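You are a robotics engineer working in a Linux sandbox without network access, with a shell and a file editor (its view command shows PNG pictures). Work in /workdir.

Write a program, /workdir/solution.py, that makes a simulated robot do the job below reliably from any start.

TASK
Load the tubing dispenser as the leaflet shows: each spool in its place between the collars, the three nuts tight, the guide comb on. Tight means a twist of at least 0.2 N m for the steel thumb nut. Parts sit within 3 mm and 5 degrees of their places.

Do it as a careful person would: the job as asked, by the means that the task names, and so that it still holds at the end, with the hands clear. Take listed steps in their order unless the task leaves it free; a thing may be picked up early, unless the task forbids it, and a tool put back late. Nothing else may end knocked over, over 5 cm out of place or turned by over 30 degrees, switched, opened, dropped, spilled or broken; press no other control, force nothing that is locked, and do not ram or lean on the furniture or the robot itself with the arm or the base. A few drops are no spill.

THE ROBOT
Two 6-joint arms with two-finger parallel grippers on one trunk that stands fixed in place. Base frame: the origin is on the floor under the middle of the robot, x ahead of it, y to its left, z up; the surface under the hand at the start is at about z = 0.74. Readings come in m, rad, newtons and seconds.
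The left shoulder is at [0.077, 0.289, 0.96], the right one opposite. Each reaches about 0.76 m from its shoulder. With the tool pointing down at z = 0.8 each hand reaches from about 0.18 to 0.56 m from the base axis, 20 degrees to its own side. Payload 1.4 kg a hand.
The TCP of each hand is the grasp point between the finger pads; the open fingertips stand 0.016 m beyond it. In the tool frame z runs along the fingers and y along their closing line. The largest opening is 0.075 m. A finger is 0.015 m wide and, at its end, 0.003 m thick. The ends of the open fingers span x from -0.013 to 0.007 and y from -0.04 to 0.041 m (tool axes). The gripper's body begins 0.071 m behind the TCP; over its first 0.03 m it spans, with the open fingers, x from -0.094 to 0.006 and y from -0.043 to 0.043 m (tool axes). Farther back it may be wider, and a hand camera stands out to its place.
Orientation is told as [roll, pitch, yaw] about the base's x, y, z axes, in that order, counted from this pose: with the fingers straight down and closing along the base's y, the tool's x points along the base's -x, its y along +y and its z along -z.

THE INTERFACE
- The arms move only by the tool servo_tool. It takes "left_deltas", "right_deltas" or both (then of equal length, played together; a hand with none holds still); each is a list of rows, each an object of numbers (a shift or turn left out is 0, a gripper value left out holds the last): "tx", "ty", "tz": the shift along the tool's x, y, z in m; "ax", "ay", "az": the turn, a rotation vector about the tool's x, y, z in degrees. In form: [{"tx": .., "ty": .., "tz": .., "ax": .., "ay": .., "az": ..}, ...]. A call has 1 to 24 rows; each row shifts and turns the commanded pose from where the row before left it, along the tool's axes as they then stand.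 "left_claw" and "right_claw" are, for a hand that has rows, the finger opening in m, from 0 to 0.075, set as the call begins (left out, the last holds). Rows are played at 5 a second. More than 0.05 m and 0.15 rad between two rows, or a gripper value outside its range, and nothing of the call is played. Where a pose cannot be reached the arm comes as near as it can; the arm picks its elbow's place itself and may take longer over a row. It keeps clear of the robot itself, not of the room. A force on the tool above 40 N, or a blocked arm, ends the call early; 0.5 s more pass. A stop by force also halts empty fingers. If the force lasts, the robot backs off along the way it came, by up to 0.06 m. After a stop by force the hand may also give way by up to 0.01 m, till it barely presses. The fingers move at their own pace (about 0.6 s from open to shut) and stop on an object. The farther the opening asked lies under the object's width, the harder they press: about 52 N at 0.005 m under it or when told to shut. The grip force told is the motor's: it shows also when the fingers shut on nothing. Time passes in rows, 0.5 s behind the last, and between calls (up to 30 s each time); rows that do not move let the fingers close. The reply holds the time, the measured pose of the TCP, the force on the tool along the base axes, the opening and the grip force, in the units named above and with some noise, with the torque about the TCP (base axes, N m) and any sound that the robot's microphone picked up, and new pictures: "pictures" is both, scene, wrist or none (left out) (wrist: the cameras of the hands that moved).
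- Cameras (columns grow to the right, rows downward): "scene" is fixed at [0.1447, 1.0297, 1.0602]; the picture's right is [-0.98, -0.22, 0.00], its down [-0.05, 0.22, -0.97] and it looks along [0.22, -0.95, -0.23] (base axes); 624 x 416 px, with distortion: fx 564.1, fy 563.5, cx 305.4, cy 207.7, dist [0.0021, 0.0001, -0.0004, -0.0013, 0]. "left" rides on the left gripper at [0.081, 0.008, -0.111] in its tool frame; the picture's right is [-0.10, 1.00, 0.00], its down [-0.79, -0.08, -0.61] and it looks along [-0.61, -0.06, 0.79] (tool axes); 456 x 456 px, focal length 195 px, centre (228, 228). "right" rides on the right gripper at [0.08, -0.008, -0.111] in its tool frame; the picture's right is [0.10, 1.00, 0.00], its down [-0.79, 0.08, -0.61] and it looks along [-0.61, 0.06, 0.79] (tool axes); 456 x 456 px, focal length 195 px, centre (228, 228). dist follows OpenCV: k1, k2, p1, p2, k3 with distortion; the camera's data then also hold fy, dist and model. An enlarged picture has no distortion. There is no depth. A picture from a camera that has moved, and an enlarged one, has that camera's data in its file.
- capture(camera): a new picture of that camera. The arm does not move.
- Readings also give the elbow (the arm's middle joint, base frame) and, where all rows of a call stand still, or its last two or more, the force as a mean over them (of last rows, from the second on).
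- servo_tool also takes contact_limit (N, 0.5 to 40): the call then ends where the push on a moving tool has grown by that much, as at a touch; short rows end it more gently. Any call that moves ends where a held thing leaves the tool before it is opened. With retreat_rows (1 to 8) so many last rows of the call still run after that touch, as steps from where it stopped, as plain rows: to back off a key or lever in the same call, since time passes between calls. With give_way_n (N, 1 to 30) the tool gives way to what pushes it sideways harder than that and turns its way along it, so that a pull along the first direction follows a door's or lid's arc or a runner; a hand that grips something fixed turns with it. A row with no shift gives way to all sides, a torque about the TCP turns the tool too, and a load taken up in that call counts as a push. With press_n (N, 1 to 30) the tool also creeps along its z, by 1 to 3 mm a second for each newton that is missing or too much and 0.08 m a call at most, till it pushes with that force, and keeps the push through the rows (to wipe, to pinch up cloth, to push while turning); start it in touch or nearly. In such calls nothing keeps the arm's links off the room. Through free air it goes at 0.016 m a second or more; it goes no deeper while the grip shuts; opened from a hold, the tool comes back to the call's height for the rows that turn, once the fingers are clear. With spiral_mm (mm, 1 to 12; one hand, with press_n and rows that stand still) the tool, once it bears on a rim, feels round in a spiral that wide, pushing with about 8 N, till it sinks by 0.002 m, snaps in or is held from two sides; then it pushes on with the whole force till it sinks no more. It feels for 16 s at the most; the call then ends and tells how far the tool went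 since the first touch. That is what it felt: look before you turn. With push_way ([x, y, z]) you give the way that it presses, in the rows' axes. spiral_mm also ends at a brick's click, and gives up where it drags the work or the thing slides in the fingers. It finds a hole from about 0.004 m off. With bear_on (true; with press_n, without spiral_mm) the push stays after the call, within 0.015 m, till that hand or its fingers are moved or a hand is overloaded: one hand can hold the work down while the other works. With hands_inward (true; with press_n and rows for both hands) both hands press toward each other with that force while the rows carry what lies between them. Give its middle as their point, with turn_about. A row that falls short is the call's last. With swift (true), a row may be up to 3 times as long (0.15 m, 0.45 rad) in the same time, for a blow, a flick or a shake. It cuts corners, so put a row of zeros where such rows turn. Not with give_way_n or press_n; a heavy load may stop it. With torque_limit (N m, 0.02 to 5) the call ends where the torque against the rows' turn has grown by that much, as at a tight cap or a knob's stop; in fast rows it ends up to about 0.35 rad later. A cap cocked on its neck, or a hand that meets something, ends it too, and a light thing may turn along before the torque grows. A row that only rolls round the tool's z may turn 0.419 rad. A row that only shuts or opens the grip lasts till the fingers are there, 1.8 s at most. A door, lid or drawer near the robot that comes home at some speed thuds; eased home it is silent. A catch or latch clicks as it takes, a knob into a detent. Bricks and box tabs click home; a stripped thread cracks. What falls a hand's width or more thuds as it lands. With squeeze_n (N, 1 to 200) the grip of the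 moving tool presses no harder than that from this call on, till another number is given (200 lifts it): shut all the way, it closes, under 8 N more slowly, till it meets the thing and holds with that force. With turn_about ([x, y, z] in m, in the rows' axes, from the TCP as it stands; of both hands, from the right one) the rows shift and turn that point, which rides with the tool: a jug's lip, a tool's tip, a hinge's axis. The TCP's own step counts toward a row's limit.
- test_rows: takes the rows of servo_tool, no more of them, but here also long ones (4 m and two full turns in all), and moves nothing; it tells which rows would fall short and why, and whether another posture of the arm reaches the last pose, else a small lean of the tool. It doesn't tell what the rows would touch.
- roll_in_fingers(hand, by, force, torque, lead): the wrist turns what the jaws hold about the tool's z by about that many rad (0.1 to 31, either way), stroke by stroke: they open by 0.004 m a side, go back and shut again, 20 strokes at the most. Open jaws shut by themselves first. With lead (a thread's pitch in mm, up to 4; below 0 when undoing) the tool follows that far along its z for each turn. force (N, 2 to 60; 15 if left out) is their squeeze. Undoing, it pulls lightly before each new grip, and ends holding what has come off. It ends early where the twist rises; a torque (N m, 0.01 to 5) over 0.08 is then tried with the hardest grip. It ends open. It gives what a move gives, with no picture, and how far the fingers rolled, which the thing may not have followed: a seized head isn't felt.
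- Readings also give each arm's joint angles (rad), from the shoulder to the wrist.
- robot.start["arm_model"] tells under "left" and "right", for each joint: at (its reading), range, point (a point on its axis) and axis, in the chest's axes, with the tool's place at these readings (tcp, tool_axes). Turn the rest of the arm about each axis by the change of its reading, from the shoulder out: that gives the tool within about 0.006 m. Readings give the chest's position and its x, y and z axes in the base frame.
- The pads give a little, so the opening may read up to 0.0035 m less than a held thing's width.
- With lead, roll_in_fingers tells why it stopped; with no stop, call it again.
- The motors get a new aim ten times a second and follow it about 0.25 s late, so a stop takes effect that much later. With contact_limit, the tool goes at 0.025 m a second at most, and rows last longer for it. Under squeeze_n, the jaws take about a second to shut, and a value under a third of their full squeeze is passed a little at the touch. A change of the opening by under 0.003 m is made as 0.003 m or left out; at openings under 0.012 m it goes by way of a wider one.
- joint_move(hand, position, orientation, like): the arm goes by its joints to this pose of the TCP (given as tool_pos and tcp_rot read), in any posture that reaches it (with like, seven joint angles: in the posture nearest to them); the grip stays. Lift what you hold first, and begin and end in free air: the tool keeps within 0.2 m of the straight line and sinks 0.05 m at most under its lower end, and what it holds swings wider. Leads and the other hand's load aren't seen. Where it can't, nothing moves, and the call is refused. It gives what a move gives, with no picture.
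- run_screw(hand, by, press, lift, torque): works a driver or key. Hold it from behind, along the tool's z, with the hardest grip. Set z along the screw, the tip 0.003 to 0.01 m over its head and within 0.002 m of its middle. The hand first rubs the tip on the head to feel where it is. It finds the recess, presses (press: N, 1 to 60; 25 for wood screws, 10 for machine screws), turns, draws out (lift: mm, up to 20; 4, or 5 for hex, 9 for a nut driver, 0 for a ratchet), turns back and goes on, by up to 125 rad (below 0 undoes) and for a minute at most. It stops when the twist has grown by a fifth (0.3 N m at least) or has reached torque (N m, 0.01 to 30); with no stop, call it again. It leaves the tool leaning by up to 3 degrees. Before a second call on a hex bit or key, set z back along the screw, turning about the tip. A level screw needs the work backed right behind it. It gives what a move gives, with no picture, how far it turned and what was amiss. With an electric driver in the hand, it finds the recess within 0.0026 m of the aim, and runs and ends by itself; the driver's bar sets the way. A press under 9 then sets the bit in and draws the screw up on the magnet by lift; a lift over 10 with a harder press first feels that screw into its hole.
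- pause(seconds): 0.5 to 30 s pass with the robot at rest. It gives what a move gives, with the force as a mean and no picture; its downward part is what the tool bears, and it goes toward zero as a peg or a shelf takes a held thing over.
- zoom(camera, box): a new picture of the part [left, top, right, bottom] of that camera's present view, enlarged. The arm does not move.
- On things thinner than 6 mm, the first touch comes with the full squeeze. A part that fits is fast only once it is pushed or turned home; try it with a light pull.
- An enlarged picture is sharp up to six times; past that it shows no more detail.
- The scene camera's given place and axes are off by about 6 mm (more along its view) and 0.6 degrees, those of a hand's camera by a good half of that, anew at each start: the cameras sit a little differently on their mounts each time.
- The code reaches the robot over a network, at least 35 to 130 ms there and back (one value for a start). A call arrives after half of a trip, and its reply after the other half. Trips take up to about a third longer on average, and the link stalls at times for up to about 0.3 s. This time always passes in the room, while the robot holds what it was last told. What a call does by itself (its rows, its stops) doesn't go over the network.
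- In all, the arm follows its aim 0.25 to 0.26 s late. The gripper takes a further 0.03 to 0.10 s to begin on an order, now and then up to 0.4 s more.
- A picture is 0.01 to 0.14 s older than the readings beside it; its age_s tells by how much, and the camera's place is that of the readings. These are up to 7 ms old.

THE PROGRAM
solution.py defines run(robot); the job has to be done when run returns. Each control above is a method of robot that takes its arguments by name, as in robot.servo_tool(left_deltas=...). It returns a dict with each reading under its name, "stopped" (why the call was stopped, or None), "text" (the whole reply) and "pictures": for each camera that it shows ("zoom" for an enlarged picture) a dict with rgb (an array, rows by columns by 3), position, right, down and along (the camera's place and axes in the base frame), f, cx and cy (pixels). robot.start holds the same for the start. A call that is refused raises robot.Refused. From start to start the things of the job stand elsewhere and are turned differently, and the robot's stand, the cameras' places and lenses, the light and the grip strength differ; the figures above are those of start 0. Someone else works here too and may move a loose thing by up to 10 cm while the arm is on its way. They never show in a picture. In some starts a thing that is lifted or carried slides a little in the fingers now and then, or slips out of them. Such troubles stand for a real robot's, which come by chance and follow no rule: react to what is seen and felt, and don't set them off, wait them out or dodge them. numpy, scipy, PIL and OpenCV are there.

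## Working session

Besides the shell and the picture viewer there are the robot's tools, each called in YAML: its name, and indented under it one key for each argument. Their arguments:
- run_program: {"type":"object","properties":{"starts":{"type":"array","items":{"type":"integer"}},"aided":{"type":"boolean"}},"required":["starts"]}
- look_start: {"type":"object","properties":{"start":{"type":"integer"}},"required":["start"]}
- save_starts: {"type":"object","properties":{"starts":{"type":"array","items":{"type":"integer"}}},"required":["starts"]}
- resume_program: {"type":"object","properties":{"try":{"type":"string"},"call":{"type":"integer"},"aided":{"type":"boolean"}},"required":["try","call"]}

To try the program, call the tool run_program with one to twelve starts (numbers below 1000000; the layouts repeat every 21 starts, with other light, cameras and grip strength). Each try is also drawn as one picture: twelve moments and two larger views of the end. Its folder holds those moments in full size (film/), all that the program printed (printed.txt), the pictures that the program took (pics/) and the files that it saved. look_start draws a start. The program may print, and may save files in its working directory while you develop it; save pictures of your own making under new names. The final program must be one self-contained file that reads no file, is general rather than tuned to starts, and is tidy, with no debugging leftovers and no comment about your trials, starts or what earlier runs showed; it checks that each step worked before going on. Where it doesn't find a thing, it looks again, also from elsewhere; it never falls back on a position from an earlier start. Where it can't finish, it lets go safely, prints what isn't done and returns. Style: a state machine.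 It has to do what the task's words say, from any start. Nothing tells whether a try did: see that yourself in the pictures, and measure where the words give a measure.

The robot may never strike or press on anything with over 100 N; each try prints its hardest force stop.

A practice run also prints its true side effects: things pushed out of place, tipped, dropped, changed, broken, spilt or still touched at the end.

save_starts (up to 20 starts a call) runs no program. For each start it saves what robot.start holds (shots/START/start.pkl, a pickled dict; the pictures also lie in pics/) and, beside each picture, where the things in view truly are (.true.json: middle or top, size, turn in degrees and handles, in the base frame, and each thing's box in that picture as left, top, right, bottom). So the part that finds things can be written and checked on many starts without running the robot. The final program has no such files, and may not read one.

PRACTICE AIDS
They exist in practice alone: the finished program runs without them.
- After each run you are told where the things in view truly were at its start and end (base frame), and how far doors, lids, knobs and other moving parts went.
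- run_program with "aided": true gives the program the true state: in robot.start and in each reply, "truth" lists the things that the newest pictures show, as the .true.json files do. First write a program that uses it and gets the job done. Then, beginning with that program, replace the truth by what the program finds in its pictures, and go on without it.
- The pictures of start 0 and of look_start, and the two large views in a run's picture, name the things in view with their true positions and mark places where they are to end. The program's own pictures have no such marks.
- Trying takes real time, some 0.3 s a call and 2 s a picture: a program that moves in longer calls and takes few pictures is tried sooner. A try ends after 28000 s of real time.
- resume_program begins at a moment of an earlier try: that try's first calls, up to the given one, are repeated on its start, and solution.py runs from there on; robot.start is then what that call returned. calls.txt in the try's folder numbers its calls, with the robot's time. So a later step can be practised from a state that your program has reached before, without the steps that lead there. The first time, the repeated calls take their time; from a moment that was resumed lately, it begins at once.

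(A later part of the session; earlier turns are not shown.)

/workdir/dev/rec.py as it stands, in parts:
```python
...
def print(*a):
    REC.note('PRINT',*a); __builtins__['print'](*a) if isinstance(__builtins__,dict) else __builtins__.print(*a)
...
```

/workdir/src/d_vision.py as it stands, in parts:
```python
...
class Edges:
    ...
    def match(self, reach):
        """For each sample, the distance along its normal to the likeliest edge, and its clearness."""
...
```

run_program:
  starts: [1,2,7,8,11,13,15,18]
  aided: true

```text
start 1: the program ran to its end; ended at 768 s after 499 calls; force stops 0; side effects: none; picture: runs/042_start1/film.png
truly, at the start (base frame, m): brass foot collar middle [0.385, -0.141, 0.75], turned -98.0 degrees; brass foot collar middle [0.376, -0.202, 0.75], turned -98.0 degrees; brass foot collar middle [0.367, -0.264, 0.75], turned -98.0 degrees; black tubing spool middle [0.392, 0.416, 0.762], turned 4.0 degrees; red tubing spool middle [0.347, 0.3, 0.762], turned -156.0 degrees; blue tubing spool middle [0.472, 0.451, 0.762], turned 44.0 degrees; black spacer middle [0.446, -0.15, 0.753], turned -98.0 degrees; black spacer middle [0.437, -0.211, 0.753], turned -98.0 degrees; black spacer middle [0.428, -0.273, 0.753], turned -98.0 degrees; yellow tubing spool middle [0.508, 0.371, 0.762], turned -76.0 degrees; green tubing spool middle [0.311, 0.381, 0.762], turned -36.0 degrees; orange tubing spool middle [0.427, 0.335, 0.762], turned -116.0 degrees; white brake collar middle [0.508, -0.159, 0.75], turned -98.0 degrees; white brake collar middle [0.499, -0.22, 0.75], turned -98.0 degrees; white brake collar middle [0.49, -0.282, 0.75], turned -98.0 degrees; top bar middle [0.285, 0.059, 0.746],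 turned -86.0 degrees
truly, at the end (base frame, m): brass foot collar middle [0.385, -0.141, 0.75], turned -98.0 degrees; brass foot collar middle [0.48, 0.25, 0.746], turned 17.0 degrees; brass foot collar middle [0.367, -0.264, 0.75], turned -98.0 degrees; black tubing spool middle [0.392, 0.416, 0.762], turned 4.0 degrees; red tubing spool middle [0.347, 0.3, 0.762], turned -156.0 degrees; blue tubing spool middle [0.472, 0.451, 0.762], turned 44.0 degrees; black spacer middle [0.446, -0.15, 0.753], turned -98.0 degrees; black spacer middle [0.437, -0.211, 0.753], turned -98.0 degrees; black spacer middle [0.429, -0.273, 0.753], turned -98.0 degrees; yellow tubing spool middle [0.508, 0.371, 0.762], turned -76.0 degrees; green tubing spool middle [0.311, 0.381, 0.762], turned -36.0 degrees; orange tubing spool middle [0.427, 0.335, 0.762], turned -116.0 degrees; white brake collar middle [0.508, -0.159, 0.75], turned -98.0 degrees; white brake collar middle [0.499, -0.22, 0.75], turned -98.0 degrees; white brake collar middle [0.49, -0.282, 0.75], turned -98.0 degrees; top bar middle [0.285, 0.059, 0.746], turned -86.0 degrees
DROP nut at 33 ok [] 36 [ 484. -120.  744.]
DROP brass collar at 81 ok [0] 50 [479. 261. 739.]
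Step 17: no nut is to be found.
Step 17: no nut is to be found.
Step 17: no nut is to be found.
Step 17: no nut is to be found.
DROP nut at 144 FAILED [] 353 [377. -69. 741.]
placed 0 tight 0 calls 499 real 1537 s

start 2: the program ran to its end; ended at 672 s after 433 calls; force stops 0; side effects: none; picture: runs/042_start2/film.png
truly, at the start (base frame, m): brass foot collar middle [0.401, -0.223, 0.75], turned -101.0 degrees; brass foot collar middle [0.389, -0.284, 0.75], turned -101.0 degrees; brass foot collar middle [0.378, -0.345, 0.75], turned -101.0 degrees; black tubing spool middle [0.528, 0.359, 0.762], turned -16.0 degrees; red tubing spool middle [0.446, 0.266, 0.762], turned -176.0 degrees; blue tubing spool middle [0.616, 0.365, 0.762], turned 24.0 degrees; black spacer middle [0.462, -0.235, 0.753], turned -101.0 degrees; yellow tubing spool middle [0.622, 0.277, 0.762], turned -96.0 degrees; green tubing spool middle [0.44, 0.353, 0.762], turned -56.0 degrees; orange tubing spool middle [0.534, 0.271, 0.762], turned -136.0 degrees; white brake collar middle [0.523, -0.246, 0.75], turned -101.0 degrees; white brake collar middle [0.511, -0.307, 0.75], turned -101.0 degrees; white brake collar middle [0.5, -0.368, 0.75], turned -101.0 degrees; top bar middle [0.676, -0.074, 0.746], turned 89.0 degrees; tube guide comb middle [0.424, 0.042, 0.755], turned -81.0 degrees; steel thumb nut middle [0.584, -0.258, 0.751], turned -101.0 degrees
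truly, at the end (base frame, m): 
DROP nut at 33 ok [] 26 [ 566. -267.  743.]
brass collar the brass collar is not where it was
DROP nut at 77 ok [0] 89 [ 381. -120.  738.]
DROP spacer at 179 ok [91] 48 [349. -74. 740.]
DROP nut at 239 ok [0] 74 [ 436. -119.  741.]
DROP white collar at 326 ok [0] 47 [342. 139. 741.]
DROP spool at 385 ok [0] 48 [340.  59. 741.]
placed 0 tight 0 calls 433 real 1216 s

start 7: the program ran to its end; ended at 794 s after 509 calls; force stops 0; side effects: none; picture: runs/042_start7/film.png
truly, at the start (base frame, m): brass foot collar middle [0.377, -0.26, 0.75], turned -89.0 degrees; brass foot collar middle [0.379, -0.322, 0.75], turned -89.0 degrees; brass foot collar middle [0.38, -0.383, 0.75], turned -89.0 degrees; black tubing spool middle [0.369, 0.319, 0.762], turned -18.0 degrees; red tubing spool middle [0.284, 0.228, 0.762], turned -178.0 degrees; blue tubing spool middle [0.457, 0.322, 0.762], turned 22.0 degrees; black spacer middle [0.439, -0.258, 0.753], turned -89.0 degrees; black spacer middle [0.441, -0.32, 0.753], turned -89.0 degrees; black spacer middle [0.442, -0.382, 0.753], turned -89.0 degrees; yellow tubing spool middle [0.46, 0.234, 0.762], turned -98.0 degrees; green tubing spool middle [0.281, 0.316, 0.762], turned -58.0 degrees; orange tubing spool middle [0.372, 0.231, 0.762], turned -138.0 degrees; white brake collar middle [0.501, -0.257, 0.75], turned -89.0 degrees; white brake collar middle [0.503, -0.319, 0.75], turned -89.0 degrees; white brake collar middle [0.504, -0.381, 0.75], turned -89.0 degrees; top bar middle [0.274, -0.056, 0.746], turned -99.0 degrees
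truly, at the end (base frame, m): brass foot collar middle [0.49, -0.139, 0.746], turned -115.0 degrees; brass foot collar middle [0.379, -0.321, 0.75], turned -89.0 degrees; brass foot collar middle [0.38, -0.383, 0.75], turned -89.0 degrees; black tubing spool middle [0.369, 0.319, 0.762], turned -18.0 degrees; red tubing spool middle [0.284, 0.228, 0.762], turned -178.0 degrees; blue tubing spool middle [0.457, 0.322, 0.762], turned 22.0 degrees; black spacer middle [0.447, -0.256, 0.753], turned -84.0 degrees; black spacer middle [0.278, 0.119, 0.749], turned -17.0 degrees; black spacer middle [0.442, -0.382, 0.753], turned -89.0 degrees; yellow tubing spool middle [0.46, 0.234, 0.762], turned -98.0 degrees; green tubing spool middle [0.281, 0.316, 0.762], turned -58.0 degrees; orange tubing spool middle [0.372, 0.231, 0.762], turned -138.0 degrees; white brake collar middle [0.501, -0.257, 0.75], turned -89.0 degrees; white brake collar middle [0.503, -0.319, 0.75], turned -89.0 degrees; white brake collar middle [0.504, -0.381, 0.75], turned -89.0 degrees; top bar middle [0.274, -0.056, 0.746], turned -99.0 degrees
DROP nut at 35 ok [] 33 [ 556. -289.  758.]
DROP brass collar at 81 ok [0] 48 [ 481. -159.  739.]
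DROP nut at 141 ok [0] 80 [ 543. -179.  739.]
DROP spacer at 233 ok [2] 48 [281. 100. 740.]
Step 17: the fallen nut is out of reach.
Step 17: the nut is not where it was.
Step 17: no nut is to be found.
DROP nut at 293 FAILED [148, 177] 214 [381. 402. 753.]
placed 0 tight 0 calls 509 real 1466 s

start 8: the program ran to its end; ended at 993 s after 629 calls; force stops 0; side effects: none; picture: runs/042_start8/film.png
truly, at the start (base frame, m): brass foot collar middle [0.389, -0.282, 0.75], turned -74.0 degrees; brass foot collar middle [0.407, -0.341, 0.75], turned -74.0 degrees; brass foot collar middle [0.424, -0.401, 0.75], turned -74.0 degrees; black tubing spool middle [0.465, 0.411, 0.762], turned -6.0 degrees; red tubing spool middle [0.401, 0.304, 0.762], turned -166.0 degrees; blue tubing spool middle [0.55, 0.432, 0.762], turned 34.0 degrees; black spacer middle [0.449, -0.264, 0.753], turned -74.0 degrees; black spacer middle [0.466, -0.324, 0.753], turned -74.0 degrees; black spacer middle [0.483, -0.384, 0.753], turned -74.0 degrees; yellow tubing spool middle [0.571, 0.347, 0.762], turned -86.0 degrees; green tubing spool middle [0.379, 0.389, 0.762], turned -46.0 degrees; orange tubing spool middle [0.486, 0.325, 0.762], turned -126.0 degrees; white brake collar middle [0.508, -0.247, 0.75], turned -74.0 degrees; white brake collar middle [0.526, -0.307, 0.75], turned -74.0 degrees; white brake collar middle [0.543, -0.366, 0.75], turned -74.0 degrees; top bar middle [0.658, 0.07, 0.746], turned 86.0 degrees
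truly, at the end (base frame, m): brass foot collar middle [0.389, -0.282, 0.75], turned -74.0 degrees; brass foot collar middle [0.407, -0.341, 0.75], turned -74.0 degrees; brass foot collar middle [0.471, -0.28, 0.75], turned -56.0 degrees; black tubing spool middle [0.465, 0.411, 0.762], turned -6.0 degrees; red tubing spool middle [0.401, 0.304, 0.762], turned -166.0 degrees; blue tubing spool middle [0.55, 0.432, 0.762], turned 34.0 degrees; black spacer middle [0.448, -0.264, 0.753], turned -73.0 degrees; black spacer middle [0.353, -0.18, 0.749], turned 43.0 degrees; black spacer middle [0.483, -0.384, 0.753], turned -74.0 degrees; yellow tubing spool middle [0.571, 0.347, 0.762], turned -86.0 degrees; green tubing spool middle [0.379, 0.389, 0.762], turned -46.0 degrees; orange tubing spool middle [0.486, 0.325, 0.762], turned -126.0 degrees; white brake collar middle [0.508, -0.247, 0.75], turned -74.0 degrees; white brake collar middle [0.526, -0.307, 0.75], turned -74.0 degrees; white brake collar middle [0.543, -0.366, 0.75], turned -74.0 degrees; top bar middle [0.658, 0.07, 0.746], turned 86.0 degrees
DROP nut at 33 ok [0] 106 [402. 201. 740.]
DROP brass collar at 151 ok [] 26 [ 464. -279.  744.]
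Step 17: the nut is not where it was.
DROP nut at 191 ok [0] 50 [409. 171. 739.]
DROP spacer at 254 ok [89] 48 [ 342. -181.  741.]
DROP nut at 314 FAILED [180, 93, 90, 179] 313 [ 394. -171.  758.]
placed 0 tight 0 calls 629 real 1739 s

start 11: the program ran to its end; ended at 1008 s after 677 calls; force stops 0; side effects: none; picture: runs/042_start11/film.png
truly, at the start (base frame, m): brass foot collar middle [0.437, -0.207, 0.75], turned -96.0 degrees; brass foot collar middle [0.431, -0.269, 0.75], turned -96.0 degrees; brass foot collar middle [0.425, -0.33, 0.75], turned -96.0 degrees; black tubing spool middle [0.541, 0.392, 0.762], turned -15.0 degrees; red tubing spool middle [0.46, 0.297, 0.762], turned -175.0 degrees; blue tubing spool middle [0.628, 0.399, 0.762], turned 25.0 degrees; black spacer middle [0.499, -0.213, 0.753], turned -96.0 degrees; black spacer middle [0.493, -0.275, 0.753], turned -96.0 degrees; black spacer middle [0.487, -0.337, 0.753], turned -96.0 degrees; yellow tubing spool middle [0.636, 0.311, 0.762], turned -95.0 degrees; green tubing spool middle [0.453, 0.385, 0.762], turned -55.0 degrees; orange tubing spool middle [0.548, 0.304, 0.762], turned -135.0 degrees; white brake collar middle [0.561, -0.219, 0.75], turned -96.0 degrees; white brake collar middle [0.555, -0.281, 0.75], turned -96.0 degrees; white brake collar middle [0.548, -0.343, 0.75], turned -96.0 degrees; top bar middle [0.425, -0.023, 0.746], turned -80.0 degrees
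truly, at the end (base frame, m): brass foot collar middle [0.438, -0.206, 0.75], turned -96.0 degrees; brass foot collar middle [0.378, -0.112, 0.746], turned -36.0 degrees; brass foot collar middle [0.425, -0.329, 0.75], turned -96.0 degrees; black tubing spool middle [0.541, 0.392, 0.762], turned -15.0 degrees; red tubing spool middle [0.46, 0.297, 0.762], turned -175.0 degrees; blue tubing spool middle [0.628, 0.399, 0.762], turned 25.0 degrees; black spacer middle [0.499, -0.213, 0.753], turned -96.0 degrees; black spacer middle [0.455, 0.191, 0.749], turned -103.0 degrees; black spacer middle [0.487, -0.335, 0.753], turned -96.0 degrees; yellow tubing spool middle [0.636, 0.311, 0.762], turned -95.0 degrees; green tubing spool middle [0.453, 0.385, 0.762], turned -55.0 degrees; orange tubing spool middle [0.548, 0.304, 0.762], turned -135.0 degrees; white brake collar middle [0.562, -0.219, 0.75], turned -96.0 degrees; white brake collar middle [0.555, -0.28, 0.75], turned -96.0 degrees; white brake collar middle [0.549, -0.342, 0.75], turned -96.0 degrees; top bar middle [0.425, -0.023, 0.746], turned -80.0 degrees
nut the nut is not where it was
DROP brass collar at 38 ok [0] 68 [ 377. -121.  738.]
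DROP nut at 118 ok [177, 89] 192 [ 342. -180.  739.]
DROP spacer at 322 ok [61] 48 [458. 180. 740.]
Step 17: the fallen nut is out of reach.
Step 17: no nut is to be found.
Step 17: no nut is to be found.
Step 17: the fallen nut is out of reach.
Step 17: no nut is to be found.
DROP nut at 382 FAILED [] 293 [ 522. -205.  756.]
placed 0 tight 0 calls 677 real 1831 s

start 13: the program ran to its end; ended at 672 s after 432 calls; force stops 0; side effects: none; picture: runs/042_start13/film.png
truly, at the start (base frame, m): brass foot collar middle [0.398, -0.138, 0.75], turned -103.0 degrees; brass foot collar middle [0.384, -0.198, 0.75], turned -103.0 degrees; brass foot collar middle [0.371, -0.259, 0.75], turned -103.0 degrees; black tubing spool middle [0.463, 0.379, 0.762], turned -25.0 degrees; red tubing spool middle [0.368, 0.299, 0.762], turned 175.0 degrees; blue tubing spool middle [0.551, 0.372, 0.762], turned 15.0 degrees; black spacer middle [0.459, -0.151, 0.753], turned -103.0 degrees; black spacer middle [0.445, -0.212, 0.753], turned -103.0 degrees; black spacer middle [0.431, -0.272, 0.753], turned -103.0 degrees; yellow tubing spool middle [0.543, 0.284, 0.762], turned -105.0 degrees; green tubing spool middle [0.376, 0.387, 0.762], turned -65.0 degrees; orange tubing spool middle [0.456, 0.292, 0.762], turned -145.0 degrees; white brake collar middle [0.519, -0.165, 0.75], turned -103.0 degrees; white brake collar middle [0.505, -0.226, 0.75], turned -103.0 degrees; white brake collar middle [0.492, -0.286, 0.75], turned -103.0 degrees; top bar middle [0.372, 0.067, 0.746], turned -88.0 degrees
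truly, at the end (base frame, m): brass foot collar middle [0.399, -0.139, 0.75], turned -103.0 degrees; brass foot collar middle [0.302, -0.124, 0.746], turned -87.0 degrees; brass foot collar middle [0.372, -0.26, 0.75], turned -103.0 degrees; black tubing spool middle [0.463, 0.379, 0.762], turned -25.0 degrees; red tubing spool middle [0.368, 0.299, 0.762], turned 175.0 degrees; blue tubing spool middle [0.551, 0.372, 0.762], turned 15.0 degrees; black spacer middle [0.46, -0.153, 0.753], turned -103.0 degrees; black spacer middle [0.446, -0.213, 0.753], turned -103.0 degrees; black spacer middle [0.432, -0.274, 0.753], turned -103.0 degrees; yellow tubing spool middle [0.543, 0.284, 0.762], turned -105.0 degrees; green tubing spool middle [0.376, 0.387, 0.762], turned -65.0 degrees; orange tubing spool middle [0.456, 0.292, 0.762], turned -145.0 degrees; white brake collar middle [0.52, -0.167, 0.75], turned -103.0 degrees; white brake collar middle [0.506, -0.227, 0.75], turned -103.0 degrees; white brake collar middle [0.493, -0.288, 0.75], turned -103.0 degrees; top bar middle [0.372, 0.067, 0.746], turned -88.0 degrees
nut the nut is not where it was
DROP brass collar at 38 ok [0] 56 [ 299. -119.  739.]
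Step 17: no nut is to be found.
Step 17: no nut is to be found.
DROP nut at 106 FAILED [178, 179, 91] 324 [ 287. -175.  753.]
placed 0 tight 0 calls 432 real 1279 s

start 15: the program ran to its end; ended at 833 s after 507 calls; force stops 0; side effects: none; picture: runs/042_start15/film.png
truly, at the start (base frame, m): brass foot collar middle [0.342, -0.181, 0.75], turned -73.0 degrees; brass foot collar middle [0.36, -0.24, 0.75], turned -73.0 degrees; brass foot collar middle [0.378, -0.299, 0.75], turned -73.0 degrees; black tubing spool middle [0.332, 0.462, 0.762], turned -9.0 degrees; red tubing spool middle [0.262, 0.359, 0.762], turned -169.0 degrees; blue tubing spool middle [0.418, 0.478, 0.762], turned 31.0 degrees; black spacer middle [0.401, -0.163, 0.753], turned -73.0 degrees; black spacer middle [0.419, -0.222, 0.753], turned -73.0 degrees; black spacer middle [0.437, -0.281, 0.753], turned -73.0 degrees; yellow tubing spool middle [0.435, 0.391, 0.762], turned -89.0 degrees; green tubing spool middle [0.245, 0.445, 0.762], turned -49.0 degrees; orange tubing spool middle [0.348, 0.375, 0.762], turned -129.0 degrees; white brake collar middle [0.46, -0.145, 0.75], turned -73.0 degrees; white brake collar middle [0.479, -0.204, 0.75], turned -73.0 degrees; white brake collar middle [0.497, -0.263, 0.75], turned -73.0 degrees; top bar middle [0.263, 0.073, 0.746], turned 82.0 degrees
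truly, at the end (base frame, m): brass foot collar middle [0.342, -0.181, 0.75], turned -73.0 degrees; brass foot collar middle [0.349, -0.076, 0.746], turned -51.0 degrees; brass foot collar middle [0.378, -0.299, 0.75], turned -73.0 degrees; black tubing spool middle [0.332, 0.462, 0.762], turned -9.0 degrees; red tubing spool middle [0.262, 0.359, 0.762], turned -169.0 degrees; blue tubing spool middle [0.418, 0.478, 0.762], turned 31.0 degrees; black spacer middle [0.401, -0.163, 0.753], turned -73.0 degrees; black spacer middle [0.419, -0.222, 0.753], turned -73.0 degrees; black spacer middle [0.437, -0.281, 0.753], turned -73.0 degrees; yellow tubing spool middle [0.435, 0.391, 0.762], turned -89.0 degrees; green tubing spool middle [0.245, 0.445, 0.762], turned -49.0 degrees; orange tubing spool middle [0.348, 0.375, 0.762], turned -129.0 degrees; white brake collar middle [0.46, -0.145, 0.75], turned -73.0 degrees; white brake collar middle [0.479, -0.204, 0.75], turned -73.0 degrees; white brake collar middle [0.497, -0.263, 0.75], turned -73.0 degrees; top bar middle [0.263, 0.073, 0.746], turned 82.0 degrees
DROP nut at 67 ok [176, 88] 325 [454. 280. 738.]
DROP brass collar at 404 ok [] 26 [350. -84. 739.]
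DROP nut at 443 ok [0] 64 [500. 120. 739.]
placed 0 tight 0 calls 507 real 1616 s

start 18: the program ran to its end; ended at 928 s after 565 calls; force stops 0; side effects: none; picture: runs/042_start18/film.png
truly, at the start (base frame, m): brass foot collar middle [0.393, -0.199, 0.75], turned -96.0 degrees; brass foot collar middle [0.386, -0.26, 0.75], turned -96.0 degrees; brass foot collar middle [0.379, -0.322, 0.75], turned -96.0 degrees; black tubing spool middle [0.528, 0.399, 0.762], turned -41.0 degrees; red tubing spool middle [0.415, 0.348, 0.762], turned 159.0 degrees; blue tubing spool middle [0.611, 0.368, 0.762], turned -1.0 degrees; black spacer middle [0.454, -0.206, 0.753], turned -96.0 degrees; black spacer middle [0.448, -0.267, 0.753], turned -96.0 degrees; black spacer middle [0.441, -0.329, 0.753], turned -96.0 degrees; yellow tubing spool middle [0.58, 0.285, 0.762], turned -121.0 degrees; green tubing spool middle [0.446, 0.43, 0.762], turned -81.0 degrees; orange tubing spool middle [0.497, 0.316, 0.762], turned -161.0 degrees; white brake collar middle [0.516, -0.212, 0.75], turned -96.0 degrees; white brake collar middle [0.509, -0.274, 0.75], turned -96.0 degrees; white brake collar middle [0.502, -0.336, 0.75], turned -96.0 degrees; top bar middle [0.431, -0.002, 0.746], turned -95.0 degrees
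truly, at the end (base frame, m): brass foot collar middle [0.393, -0.199, 0.75], turned -96.0 degrees; brass foot collar middle [0.354, -0.106, 0.746], turned -121.0 degrees; brass foot collar middle [0.379, -0.322, 0.75], turned -96.0 degrees; black tubing spool middle [0.528, 0.399, 0.762], turned -41.0 degrees; red tubing spool middle [0.415, 0.348, 0.762], turned 159.0 degrees; blue tubing spool middle [0.611, 0.368, 0.762], turned -1.0 degrees; black spacer middle [0.454, -0.206, 0.753], turned -96.0 degrees; black spacer middle [0.448, -0.267, 0.753], turned -96.0 degrees; black spacer middle [0.401, 0.215, 0.749], turned -2.0 degrees; yellow tubing spool middle [0.58, 0.285, 0.762], turned -121.0 degrees; green tubing spool middle [0.502, 0.197, 0.763], turned -114.0 degrees; orange tubing spool middle [0.497, 0.316, 0.762], turned -161.0 degrees; white brake collar middle [0.516, -0.212, 0.75], turned -96.0 degrees; white brake collar middle [0.509, -0.274, 0.75], turned -96.0 degrees; white brake collar middle [0.457, 0.204, 0.746], turned 93.0 degrees; top bar middle [0.391, 0.027, 0.746], turned -96.0 degrees
DROP nut at 33 ok [] 26 [ 566. -247.  744.]
DROP brass collar at 72 ok [92] 59 [ 358. -101.  740.]
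DROP nut at 143 ok [0] 111 [422. 164. 740.]
DROP spacer at 266 ok [0] 49 [405. 219. 740.]
DROP nut at 328 ok [] 26 [ 566. -205.  744.]
DROP white collar at 367 ok [0] 52 [459. 201. 740.]
Step 4: the fallen spool is out of reach.
Step 4: the fallen spool is out of reach.
Step 4: the fallen spool is out of reach.
Step 4: the fallen spool is out of reach.
Step 4: the fallen spool is out of reach.
DROP spool at 432 FAILED [] 131 [499. 202. 747.]
placed 0 tight 0 calls 565 real 1599 s
```

```bash
cd /workdir; for s in 1 7 8 11 13 15 18; do echo "--- $s"; grep -E "PRINT|== approach|STOPPED|SOUND" runs/042_start$s/notes.txt | sed 's/== approach //; s/PRINT //' | cut -c1-130; done
```

```text
--- 1
[32] SOUND heard: thud
[33] DROPPED nut [ 483.8 -121.7  895.4]
[69] DROP nut at 33 ok [] 36 [ 484. -120.  744.]
[80] SOUND heard: thud
[81] DROPPED brass collar [390.8 -64.1 859.4]
[108] brass collar left tilt 10 ->10 merit 1.01 right [39.  -6.5 74. ] [48. 26.] lean 0 -> 0
[131] DROP brass collar at 81 ok [0] 50 [479. 261. 739.]
[143] SOUND heard: thud
[144] DROPPED nut [400.6 -48.6 858.3]
[242] Step 17: no nut is to be found.
[283] Step 17: no nut is to be found.
[381] Step 17: no nut is to be found.
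[422] Step 17: no nut is to be found.
[497] DROP nut at 144 FAILED [] 353 [377. -69. 741.]
--- 7
[35] DROPPED nut [ 557.5 -290.2  807.1]
[68] DROP nut at 35 ok [] 33 [ 556. -289.  758.]
[81] DROPPED brass collar [ 376.  -253.9  800.4]
[107] brass collar right tilt 10 ->10 merit 1.06 right [ 37.6 -25.3  74.4] [ 48. -16.] lean 0 -> 0
[129] DROP brass collar at 81 ok [0] 48 [ 481. -159.  739.]
[140] SOUND heard: thud
[141] DROPPED nut [ 494.7 -208.5  871.5]
[199] nut right tilt 10 ->10 merit 0.59 right [ 49.4 -20.8  73.9] [ 54. -18.] lean 0 -> 0
[221] DROP nut at 141 ok [0] 80 [ 543. -179.  739.]
[233] DROPPED spacer [ 408.7 -290.7  814.7]
[259] spacer right tilt 10 ->10 merit 1.03 right [ 34.8 -29.   74.5] [28. 10.] lean 2 -> 2
[281] DROP spacer at 233 ok [2] 48 [281. 100. 740.]
[292] SOUND heard: thud
[293] DROPPED nut [ 418.3 -173.5  899.1]
[320] Step 17: the fallen nut is out of reach.
[363] nut left tilt 40 ->10 merit -0.27 right [ 45.9 -14.4  76.2] [38.1 39.8] lean 148 -> 164
[405] nut left tilt 30 ->50 merit 0.74 right [38.1 40.2 75.3] [37.3 39.8] lean 177 -> 98
[408] Step 17: the nut is not where it was.
[507] Step 17: no nut is to be found.
[507] DROP nut at 293 FAILED [148, 177] 214 [381. 402. 753.]
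--- 8
[32] SOUND heard: thud
[33] DROPPED nut [ 552.9 -228.4  820.3]
[74] nut left tilt 50 ->50 merit 1.18 right [ 50.3 -16.9  74. ] [40. 20.] lean 0 -> 0
[139] DROP nut at 33 ok [0] 106 [402. 201. 740.]
[151] DROPPED brass collar [ 462.4 -284.   827. ]
[177] DROP brass collar at 151 ok [] 26 [ 464. -279.  744.]
[191] DROPPED nut [410.5 173.5 785.5]
[229] nut left tilt 20 ->20 merit 1.18 right [40.5 16.2 74.9] [40. 20.] lean 0 -> 0
[232] Step 17: the nut is not where it was.
[241] DROP nut at 191 ok [0] 50 [409. 171. 739.]
[253] SOUND heard: thud
[254] DROPPED spacer [ 422.6 -122.5  880.6]
[280] spacer right tilt 50 ->30 merit 0.61 right [ 39.8 -19.3  75.2] [ 33.8 -18.1] lean 89 -> 169
[302] DROP spacer at 254 ok [89] 48 [ 342. -181.  741.]
[313] SOUND heard: thud
[314] DROPPED nut [ 499.5 -104.4  891. ]
[382] nut right tilt 50 ->30 merit 1.13 right [ 40.2 -16.   75.8] [ 28.6 -13.6] lean 180 -> 100
[426] nut right tilt 0 ->0 merit 1.19 right [ 29.4 -13.3  75. ] [ 40.7 -15.7] lean 93 -> 93
[507] nut right tilt 50 ->30 merit 1.19 right [ 40.7 -15.9  75.1] [ 28.1 -15.9] lean 90 -> 10
[546] nut right tilt 30 ->50 merit 1.03 right [ 30.6 -12.3  75.6] [ 39.3 -16.3] lean 179 -> 99
[627] DROP nut at 314 FAILED [180, 93, 90, 179] 313 [ 394. -171.  758.]
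--- 11
[24] nut the nut is not where it was
[38] DROPPED brass collar [ 459.7 -165.2  840.1]
[64] brass collar right tilt 20 ->20 merit -3.75 right [ 48.4 -13.4  74. ] [ 38. -12.] lean 0 -> 0
[106] DROP brass collar at 38 ok [0] 68 [ 377. -121.  738.]
[117] SOUND heard: thud
[118] DROPPED nut [ 542.2 -167.1  849.3]
[144] nut right tilt 30 ->50 merit 0.54 right [ 48.4 -14.2  75.6] [ 33.3 -18.3] lean 177 -> 101
[246] nut right tilt 20 ->50 merit 1.11 right [ 33.3 -18.4  75.7] [ 33.8 -18.1] lean 89 -> 19
[310] DROP nut at 118 ok [177, 89] 192 [ 342. -180.  739.]
[322] DROPPED spacer [ 506.6 -202.   826.3]
[348] spacer right tilt 0 ->50 merit 1.00 right [ 50.6 -20.   75.5] [45.9 17.9] lean 61 -> 11
[370] DROP spacer at 322 ok [61] 48 [458. 180. 740.]
[381] SOUND heard: thud
[382] DROPPED nut [ 543.3 -202.   866.3]
[423] Step 17: the fallen nut is out of reach.
[506] Step 17: no nut is to be found.
[540] Step 17: no nut is to be found.
[592] Step 17: the fallen nut is out of reach.
[675] Step 17: no nut is to be found.
[675] DROP nut at 382 FAILED [] 293 [ 522. -205.  756.]
--- 13
[24] nut the nut is not where it was
[38] DROPPED brass collar [ 407.1 -100.5  832.5]
[64] brass collar right tilt 10 ->10 merit 1.17 right [ 40.4 -10.8  74.4] [ 30. -12.] lean 0 -> 0
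[94] DROP brass collar at 38 ok [0] 56 [ 299. -119.  739.]
[105] SOUND heard: thud
[106] DROPPED nut [ 519.9 -115.5  843.7]
[132] nut right tilt 20 ->20 merit 0.67 right [51.8 -7.4 75.4] [ 28. -18.] lean 178 -> 178
[171] nut right tilt 50 ->30 merit 0.75 right [ 27.9 -17.9  75.6] [ 28.6 -17.6] lean 179 -> 99
[278] nut right tilt 0 ->0 merit 1.19 right [ 28.8 -17.5  75.1] [ 28.7 -17.6] lean 91 -> 91
[389] Step 17: no nut is to be found.
[430] Step 17: no nut is to be found.
[430] DROP nut at 106 FAILED [178, 179, 91] 324 [ 287. -175.  753.]
--- 15
[66] SOUND heard: thud
[67] DROPPED nut [442.5 -15.  896. ]
[180] nut right tilt 30 ->50 merit 0.32 right [51.8 -1.7 75.5] [37.4 -8.4] lean 176 -> 99
[282] nut left tilt 20 ->50 merit 0.40 right [37.5 -8.4 75.3] [45.8 28. ] lean 88 -> 18
[392] DROP nut at 67 ok [176, 88] 325 [454. 280. 738.]
[404] DROPPED brass collar [348.8 -83.6 866.8]
[430] DROP brass collar at 404 ok [] 26 [350. -84. 739.]
[443] DROPPED nut [534.7 -57.  813.7]
[469] nut left tilt 30 ->30 merit 1.17 right [53.3 -5.5 73.9] [50. 12.] lean 0 -> 0
[507] DROP nut at 443 ok [0] 64 [500. 120. 739.]
--- 18
[33] DROPPED nut [ 570.6 -248.7  825.5]
[59] DROP nut at 33 ok [] 26 [ 566. -247.  744.]
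[72] DROPPED brass collar [ 465.7 -177.5  814.4]
[108] brass collar right tilt 30 ->40 merit 0.79 right [ 52.2 -13.3  75.2] [ 35.8 -10.1] lean 92 -> 22
[131] DROP brass collar at 72 ok [92] 59 [ 358. -101.  740.]
[143] DROPPED nut [ 548.7 -164.9  819.6]
[190] nut right tilt 20 ->20 merit 0.36 right [ 54.8 -16.4  75.1] [42. 16.] lean 0 -> 0
[254] DROP nut at 143 ok [0] 111 [422. 164. 740.]
[265] SOUND heard: thud
[266] DROPPED spacer [ 463.9 -155.8  864.9]
[292] spacer left tilt 40 ->40 merit 0.97 right [ 46.6 -14.   74. ] [40. 22.] lean 0 -> 0
[315] DROP spacer at 266 ok [0] 49 [405. 219. 740.]
[328] DROPPED nut [ 565.8 -204.8  822. ]
[354] DROP nut at 328 ok [] 26 [ 566. -205.  744.]
[366] SOUND heard: thud
[367] DROPPED white collar [ 482.2 -143.5  886. ]
[393] white collar right tilt 40 ->40 merit 1.07 right [ 48.1 -12.7  74. ] [46. 20.] lean 0 -> 0
[419] DROP white collar at 367 ok [0] 52 [459. 201. 740.]
[431] SOUND heard: thud
[432] DROPPED spool [454.9 186.6 883.1]
[459] Step 4: the fallen spool is out of reach.
[485] Step 4: the fallen spool is out of reach.
[511] Step 4: the fallen spool is out of reach.
[537] Step 4: the fallen spool is out of reach.
[563] Step 4: the fallen spool is out of reach.
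[563] DROP spool at 432 FAILED [] 131 [499. 202. 747.]
```

```bash
cd /workdir; cat > tmp/t11.py <<'EOF'
import sys,re
import numpy as np
def show(run,a,b,x,y):
    print('---',run,a,b,x,y)
    for l in open('/workdir/runs/%s/notes.txt'%run):
        m=re.match(r'\[(\d+)\]    lie (\S+) \[(.*?)\] \[(.*?)\]',l)
        if m and a<=int(m[1])<=b:
            p=np.array(m[3].split(),float)
            if np.hypot(p[0]-x,p[1]-y)<35: print(l.strip())
show('042_start8',80,139,402,201)
show('042_start11',150,246,333,-184)
show('042_start11',250,310,342,-180)
show('042_start15',67,180,518,-17)
show('042_start15',185,282,375,-84)
show('042_start15',290,392,454,280)
show('042_start13',180,430,288,-175)
show('042_start1',144,497,390,-60)
EOF
python3 tmp/t11.py
```

```text
--- 042_start8 80 139 402 201
[97]    lie 0.00 [405.8 199.1 748.4] [-51.2  40.7  75.6]
[124]    lie 0.81 [401.6 201.4 746.6] [ 0.4  3.5 99.9]
[139]    lie 0.77 [402.2 201.4 747.1] [ -1.5   1.1 100. ]
--- 042_start11 150 246 333 -184
[162]    lie 0.40 [ 339.2 -179.   754.8] [93.  36.7 -3.2]
[167]    lie 0.50 [ 339.1 -177.9  754.6] [91.2 41.  -3.2]
[172]    lie 0.32 [ 339.1 -179.6  759.4] [-41.7   3.8 -90.8]
[177]    lie 0.30 [ 335.5 -175.8  762.3] [-42.2 -15.3 -89.3]
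[209]    lie 0.25 [ 339.  -175.9  757.2] [-44.6  -6.6 -89.2]
[224]    lie 0.33 [ 338.7 -183.7  763.5] [-44.2 -11.2 -89. ]
[229]    lie 0.49 [ 338.3 -180.4  759. ] [92.  39.2  0.6]
--- 042_start11 250 310 342 -180
[263]    lie 0.00 [ 341.9 -179.3  747.4] [ 2.6 -2.9 99.9]
[268]    lie 0.00 [ 342.6 -179.4  746.4] [ -1.3  -0.4 100. ]
[273]    lie 0.00 [ 342.1 -179.8  747.5] [ 3.3 -2.6 99.9]
[278]    lie 0.85 [ 342.4 -180.5  745.6] [-3.1  3.2 99.9]
[310]    lie 0.87 [ 341.9 -179.9  747. ] [ -2.6   0.1 100. ]
--- 042_start15 67 180 518 -17
[76]    lie 0.54 [518.  -15.8 746.2] [   0.8    1.1 -100. ]
[90]    lie 0.46 [516.6 -16.6 747.8] [ -5.   -2.3 -99.9]
--- 042_start15 185 282 375 -84
[198]    lie 0.33 [384.1 -77.1 747.7] [-28.8 -13.8 -94.8]
[203]    lie 0.00 [378.9 -77.5 764.8] [-39.   92.   -4.5]
[208]    lie 0.28 [381.8 -79.6 757.7] [-14.7 -14.7 -97.8]
[213]    lie 0.00 [371.3 -81.8 774.6] [-70.2   4.8  71. ]
[229]    lie 0.30 [378.8 -71.  759.1] [  3.4  -4.6 -99.8]
[245]    lie 0.00 [372.8 -86.9 776. ] [-72.8 -16.4  66.5]
[250]    lie 0.45 [379.3 -81.1 758.8] [83.8 54.5 -2.2]
[260]    lie 0.28 [381.1 -82.8 761.5] [ -2.5 -28.5 -95.8]
[265]    lie 0.55 [379.1 -82.2 756.4] [85.  52.6  1.9]
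--- 042_start15 290 392 454 280
[299]    lie 0.00 [454.1 279.7 744.6] [ -1.6  -0.2 100. ]
[346]    lie 0.41 [443.4 248.8 766.9] [-0.5  6.3 99.8]
[351]    lie 0.60 [448.2 260.9 759.1] [-2.5  3.6 99.9]
[387]    lie 0.86 [455.  279.3 744.1] [  0.9   2.2 100. ]
[392]    lie 0.80 [454.4 279.9 745.2] [  1.  -1. 100.]
--- 042_start13 180 430 288 -175
[188]    lie 0.32 [ 279.7 -177.9  751. ] [-16.7   7.3 -98.3]
[193]    lie 0.58 [ 279.9 -176.1  753.7] [-87.8 -47.8  -0.4]
[198]    lie 0.30 [ 280.4 -178.9  751.3] [ -0.4  21.5 -97.7]
[203]    lie 0.32 [ 275.6 -176.8  749.8] [-24.7   8.3 -96.5]
[235]    lie 0.26 [ 274.7 -176.1  767.5] [-37.6  25.7 -89. ]
[255]    lie 0.37 [ 273.8 -185.5  772.1] [-17.7 -11.6 -97.7]
[260]    lie 0.50 [ 280.3 -174.7  755.2] [-88.4 -46.8   0.5]
[295]    lie 0.32 [ 278.6 -181.2  747. ] [ 16.1 -19.9 -96.7]
[300]    lie 0.33 [ 281.5 -179.   750.1] [  8.6  45.7 -88.5]
[306]    lie 0.32 [ 276.6 -183.8  757.9] [-18.1   3.3 -98.3]
[310]    lie 0.31 [ 276.1 -182.9  747.6] [-15.5  -0.9 -98.8]
[328]    lie 0.27 [ 270.3 -170.1  751.3] [  2.8 -47.8 -87.8]
[342]    lie 0.28 [ 275.8 -181.9  748.8] [-17.5  21.9 -96. ]
[362]    lie 0.36 [ 276.4 -185.4  760.1] [-16.1   1.9 -98.7]
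[367]    lie 0.58 [ 280.2 -181.6  754.8] [-90.3 -42.9  -0.9]
--- 042_start1 144 497 390 -60
[148]    lie 0.04 [414.5 -76.1 750.4] [ 15.  -18.9  97. ]
[153]    lie 0.00 [407.  -57.8 752.6] [-2.6 99.8  5.2]
[154]    lie 0.22 [378.2 -58.9 752.7] [ 26.6 -38.7 -88.3]
[163]    lie 0.00 [389.4 -61.4 774.5] [-1.6 98.6 16.8]
[164]    lie 0.69 [377.8 -70.6 750. ] [-34.7  69.3  63.1]
[179]    lie 0.32 [374.4 -61.3 751. ] [ -1.8 -50.4 -86.4]
[180]    lie 0.08 [420.9 -55.3 776.7] [ 5.6 46.6 88.3]
[195]    lie 0.04 [404.6 -79.8 764.7] [-45.5 -11.3  88.3]
[196]    lie 0.65 [378.5 -67.7 746.2] [-28.4  44.7  84.8]
[201]    lie 0.00 [375.5 -68.8 749.6] [-5.9 47.2 88. ]
[210]    lie 0.00 [393.2 -82.2 778.4] [-1.2 76.5 64.4]
[216]    lie 0.83 [379.2 -65.  750.6] [-54.3 -14.3  82.7]
[220]    lie 0.24 [381.6 -48.7 775.6] [-24.  -48.3 -84.2]
[225]    lie 0.30 [375.8 -56.1 764.1] [-34.  -50.5 -79.4]
[240]    lie 0.42 [370.6 -45.  763.7] [ 32.4  -0.2 -94.6]
[241]    lie 0.11 [390.2 -35.9 776.9] [-29.1  95.7  -0.7]
[292]    lie 0.00 [406.6 -57.3 753.3] [-1.4 99.3 11.5]
[293]    lie 0.26 [378.7 -59.  752.2] [ 27.5 -38.8 -88. ]
[302]    lie 0.69 [377.8 -70.3 751. ] [-34.8  69.4  63.1]
[303]    lie 0.07 [404.2 -61.7 752.7] [ 41.5  21.8 -88.3]
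[318]    lie 0.30 [361.8 -46.5 778.5] [  7.  -54.1 -83.8]
[319]    lie 0.10 [399.3 -51.  776.7] [ 5.6 46.7 88.2]
[334]    lie 0.04 [401.3 -78.7 764.7] [ 41.4 -21.9  88.4]
[335]    lie 0.65 [378.1 -68.2 747.7] [-29.   45.3  84.3]
[340]    lie 0.69 [376.7 -59.1 751. ] [-16.9 -84.7  50.4]
[349]    lie 0.00 [393.4 -81.5 777.9] [-1.1 76.4 64.5]
[354]    lie 0.00 [393.1 -89.7 779.4] [-1.2 79.2 61. ]
[355]    lie 0.81 [378.6 -65.9 751.8] [-54.6 -13.2  82.7]
[359]    lie 0.34 [383.2 -64.4 751.4] [  6.1 -54.8 -83.4]
[360]    lie 0.10 [419.9 -46.1 778.7] [60.1 43.7 66.9]
[364]    lie 0.31 [373.8 -47.1 777.8] [-30.  -54.2 -78.5]
[379]    lie 0.30 [377.  -58.6 752.1] [ 29.2  -4.2 -95.6]
[426]    lie 0.02 [410.3 -80.3 776.7] [ 41.6 -21.8  88.3]
[431]    lie 0.00 [407.2 -57.2 753. ] [-1.4 99.3 12. ]
[432]    lie 0.23 [378.6 -59.  752.3] [ 27.5 -36.5 -88.9]
[441]    lie 0.68 [377.8 -70.2 750.9] [-34.2  69.9  62.8]
[442]    lie 0.03 [389.1 -76.3 774.4] [ 24.5  -0.2 -96.9]
[457]    lie 0.31 [372.6 -59.5 754.1] [ -8.8 -46.1 -88.3]
[458]    lie 0.08 [400.4 -51.  776.7] [ 5.6 46.6 88.3]
[473]    lie 0.04 [401.3 -78.7 764.7] [ 41.4 -21.8  88.4]
[474]    lie 0.73 [378.5 -67.9 746.8] [-30.1  46.   83.5]
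[480]    lie 0.59 [375.3 -68.9 749.7] [-7.1 46.6 88.2]
```

```bash
cd /workdir; python3 dev/ov.py 042_start11 263 268 162 172 -p && cp tmp/a.png tmp/a1.png; python3 dev/ov.py 042_start13 188 193 198 203 -p && cp tmp/a.png tmp/a2.png; python3 dev/ov.py 042_start1 154 164 196 216 -p && cp tmp/a.png tmp/a3.png; python3 - <<'EOF'
import cv2,numpy as np
I=[cv2.imread('/workdir/tmp/a%s.png'%i) for i in (1,2,3)]
cv2.imwrite('/workdir/tmp/b.png',cv2.resize(np.vstack(I),None,fx=0.75,fy=0.75,interpolation=cv2.INTER_AREA))
EOF
sed -n 1,213p src/d_vision.py
```

```text
# ---------------------------------------------------------------- fitting edges to a picture

def sample(image, pixels):
    pixels = pixels.astype(np.float32).reshape(len(pixels), -1, 2)
    return cv2.remap(image, pixels, None, cv2.INTER_LINEAR, borderMode=cv2.BORDER_REPLICATE)


def gradients(rgb):
    smooth = cv2.GaussianBlur(rgb.astype(np.float32), (0, 0), 0.7)
    return cv2.Scharr(smooth, -1, 1, 0, scale=1 / 32), cv2.Scharr(smooth, -1, 0, 1, scale=1 / 32)


def edge_field(dx, dy):
    """For each pixel, cosine and sine of twice the edge's direction, scaled by how clear the edge is."""
    xx, yy, xy = (dx * dx).sum(2), (dy * dy).sum(2), (dx * dy).sum(2)
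    around = cv2.GaussianBlur(xx + yy, (0, 0), 3)
    return np.dstack([xx - yy, 2 * xy]) / (xx + yy + 0.4 * around + 40)[..., None]


def doubled(normals):
    return np.stack([normals[:, 0] ** 2 - normals[:, 1] ** 2, 2 * normals[:, 0] * normals[:, 1]], 1)


class Edges:
    """The edge samples of some things that a view should show."""

    def __init__(self, view, things, others):
        self.view, self.things = view, things
        eye = view.arm.camera()[:3, 3]
        rows, owners, groups = [], [], []
        for number, thing in enumerate(things):
            for samples in thing.shape.outlines(transform(inverse(thing.world()), eye)):
                rows.append(samples)
                owners += [number] * len(samples)
                groups += [len(rows)] * len(samples)
        self.rows, self.owners = np.vstack(rows), np.array(owners)
        self.project()
        seen = view.shows(self.points, self.pixels, others, things, self.owners)
        groups = np.array(groups)[seen]
        self.rows, self.owners = self.rows[seen], self.owners[seen]
        self.shares = np.minimum(1, 6 / np.bincount(groups)[groups]) if seen.any() else np.zeros(0)
        self.project()

    def project(self):
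        poses = np.array([thing.world() for thing in self.things])[self.owners]
        offsets, tangents, outward = (np.einsum("nij,nj->ni", poses[:, :3, :3], self.rows[:, k:k + 3])
                                      for k in (0, 3, 6))
        self.points = offsets + poses[:, :3, 3]
        self.pixels, self.depths, self.slopes = self.view.project(self.points)
        along = np.einsum("nij,nj->ni", self.slopes, tangents)
        normals = along[:, ::-1] * (1, -1) / (np.linalg.norm(along, axis=1, keepdims=True) + 1e-9)
        inward = np.einsum("ni,nij,nj->n", normals, self.slopes, outward) < 0
        self.normals = np.where(inward[:, None], -normals, normals)

    def jacobian(self, directions):
        """How far each sample moves along its direction in the picture with each error of the belief."""
        push = np.einsum("ni,nij->nj", directions, self.slopes)
        wrenches = np.hstack([push, np.cross(self.points, push)])
        camera = self.view.arm.twists(of_camera=True)
        matrix = np.zeros((len(push), camera.shape[1]))
        for number in np.unique(self.owners):
            own = self.owners == number
            matrix[own] = wrenches[own] @ (self.things[number].twists() - camera)
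        return matrix

    def evenly(self, merits):
        """Rates the merits of the samples of one thing by their mean in each of four directions of the picture,
        so that a straight edge or a corner doesn't pass for the thing."""
        tangents = self.rows[:, 3:6] @ self.things[0].world()[:3, :3].T
        lengths = np.linalg.norm(np.einsum("nij,nj->ni", self.slopes, tangents), axis=1) * self.depths / self.view.f
        weights = np.cos(2 * np.arctan2(*self.normals.T)[:, None] - np.arange(4) * np.pi / 2).clip(0) ** 2 * lengths[:, None]
        means = merits @ weights / (weights.sum(0) + 2)
        return (means.mean(-1) + means.min(-1)) / 2

    def noise(self):
        return np.hypot(0.5, 0.2 * MM * self.view.f / self.depths)

    def match(self, reach):
        """For each sample, the distance along its normal to the likeliest edge, and its clearness."""
        steps = np.arange(-reach - 1, reach + 1.01, 0.5)
        pixels = self.pixels[:, None] + steps[:, None] * self.normals[:, None]
        dx, dy = sample(self.view.dx, pixels), sample(self.view.dy, pixels)
        nx, ny = self.normals.T[..., None, None]
        across, along, tints = dx * nx + dy * ny, dy * nx - dx * ny, self.rows[:, None, 9:]
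        strength = np.where(tints.any(2), -(across * tints).sum(2) - 0.5 * np.abs((along * tints).sum(2)),
                            np.linalg.norm(across, axis=2) - 0.5 * np.linalg.norm(along, axis=2))
        before, middle, after = strength[:, :-2], strength[:, 1:-1], strength[:, 2:]
        merit = np.sqrt(middle.clip(0)) * np.exp(-0.5 * (steps[1:-1] / reach) ** 2) * (middle >= before) * (middle > after)
        best = np.arange(len(merit)), merit.argmax(1)
        bend = np.minimum(before[best] - 2 * middle[best] + after[best], -1e-6)
        distances = steps[1:-1][best[1]] + 0.25 * np.clip((before[best] - after[best]) / bend, -1, 1)
        return distances, np.clip((middle[best] - 2) / 10, 0, 1) * (merit[best] > 0)


class View:
    """A picture from a hand's camera, taken with the arm where it now is."""

    def __init__(self, arm, picture):
        self.arm, self.belief = arm, arm.belief
        self.rgb, self.f = np.ascontiguousarray(picture["rgb"]), picture["f"]
        self.centre = np.array([picture["cx"], picture["cy"]]) - 0.5
        self.dx, self.dy = gradients(self.rgb)
        self.field = edge_field(self.dx, self.dy)

    def project(self, points):
        """Pixels and depths of points, and how the pixels change with the points."""
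        camera = self.arm.camera()
        local = transform(inverse(camera), points)
        depths = np.maximum(local[:, 2], 1e-3)
        flat = local[:, :2] / depths[:, None]
        slopes = (camera[:3, :2].T - flat[..., None] * camera[:3, 2]) * (self.f / depths)[:, None, None]
        return self.centre + self.f * flat, depths, slopes

    def frames(self, points):
        """Whether a fair part of these points lies in the picture, and they don't look too small."""
        pixels, depths, _ = self.project(points)
        inside = ((pixels > 0) & (pixels < self.rgb.shape[1::-1])).all(1)
        return inside.mean() > 0.08 and depths.mean() < 2.1 * MM * self.f

    def shows(self, points, pixels, others, things=(), owners=None):
        """Which points lie in the picture, hidden neither by the hand nor by a thing."""
        seen = ((pixels > 3) & (pixels < np.array(self.rgb.shape[1::-1]) - 4)).all(1)
        eye = self.arm.camera()[:3, 3]
        screens = [(thing, thing.shape.solids) for thing in dict.fromkeys([*others, *things])]
        if self.arm.fingers not in things:
            screens.append((self.arm.fingers, finger_solids(self.arm.opening)))
        for thing, solids in screens:
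            into = inverse(thing.world())
            local, viewpoint = transform(into, points[seen]), transform(into, eye)
            own = owners[seen] == things.index(thing) if thing in things else np.zeros(len(local), bool)
            grow = np.where(own, -0.3 * MM, 0.7 * MM)
            hidden = np.zeros(len(local), bool)
            for solid in solids:
                hidden |= solid.hides(local, viewpoint, grow)
            seen[seen] = ~hidden
        return seen

    def search(self, things, others):
        """The correction, within the belief's doubt, that best lays the things' edges on the picture's."""
        edges = Edges(self, things, others)
        root = np.linalg.cholesky(self.belief.cov)
        count = len(edges.rows)
        if count < 8:
            return np.zeros(len(root))
        moves = np.stack([edges.jacobian(np.tile(axis, (count, 1))) @ root for axis in np.eye(2)], 1)
        _, sizes, ways = np.linalg.svd(moves.reshape(2 * count, -1) / np.sqrt(count), full_matrices=False)
        ways, sizes = ways[sizes > 0.4][:6], sizes[sizes > 0.4][:6]
        if not len(ways) or sizes[0] < 1.2:
            return np.zeros(len(root))
        some = np.linspace(0, count - 1, min(count, 250)).astype(int)
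        moves, pixels, wanted = (moves[some] @ ways.T).reshape(-1, len(ways)), edges.pixels[some], doubled(edges.normals[some])
        random = np.random.default_rng(0)
        guesses, blur = random.normal(0, 1.4, (6000, len(ways))), np.clip(sizes[0] / 4, 1.5, 5)
        for _ in range(5):
            field = cv2.GaussianBlur(self.field, (0, 0), blur)
            found = sample(field, pixels + (guesses @ moves.T).reshape(len(guesses), -1, 2))
            merit = np.einsum("gni,ni->g", found, wanted) / len(some) * max(blur, 1.5) - 0.004 * (guesses ** 2).sum(1)
            best = guesses[np.argsort(-merit)[:40]]
            guesses = np.vstack([best, best.repeat(50, 0) + random.normal(0, 1, (2000, len(ways))) * np.minimum(0.6 * blur / sizes, 0.6)])
            blur = max(0.6 * blur, 0.8)
        return root @ ways.T @ best[0]

    def align(self, things, others, total):
        """Gauss-Newton steps from the correction total on; gives the new total, information and scores."""
        prior = np.linalg.inv(self.belief.cov)
        information, edges = prior, None
        for reach in (4, 3, 2.5, 2, 1.5):
            if edges is None or reach == 2.5:
                edges = Edges(self, things, others)
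            if len(edges.rows) < 4:
                return total, prior, {thing: (0.0, 0) for thing in things}
            misses, clearness = edges.match(reach)
            jacobian, step, noise = edges.jacobian(edges.normals), np.zeros(len(prior)), edges.noise()
            for _ in range(3):
                left = misses - jacobian @ step
                weights = edges.shares * clearness / noise ** 2 / (1 + (left / np.maximum(noise, reach / 3)) ** 2)
                information = prior + jacobian.T @ (jacobian * weights[:, None])
                step = np.linalg.solve(information, jacobian.T @ (weights * misses) - prior @ total)
            self.belief.correct(step)
            total = total + step
            edges.project()
        hits = np.sqrt(clearness) * (np.abs(misses - jacobian @ step) < 1.3 * noise)
        self.last = edges, hits
        return total, information, {thing: (hits[own].mean() if own.any() else 0.0, own.sum())
                                    for number, thing in enumerate(things) for own in [edges.owners == number]}

    def fit(self, things, others, sought=()):
        """Corrects the belief by the things that the picture bears out; gives (score, samples) of each.
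        A sought thing in the hand tells nothing of the arm's pose, so the rest is then sought as well."""
        scores = {}
        while things:
            total = np.zeros(len(self.belief.cov))
            groups = [[thing for thing in things if thing in sought]]
            if any(thing.holder is self.arm for thing in sought):
                groups.append([thing for thing in things if thing not in sought])
            for group in filter(None, groups):
                step = self.search(group, others)
                self.belief.correct(step)
                total += step
            total, information, found = self.align(things, others, total)
            scores.update(found)
            if not any(count and score < FAIR_SCORE for score, count in found.values()):
                cov = np.linalg.inv(information)
                self.belief.cov = (cov + cov.T) / 2
                break
            self.belief.correct(-total)
            things = [thing for thing in things if found[thing][0] >= FAIR_SCORE]
        return scores


FAIR_SCORE = 0.3
```

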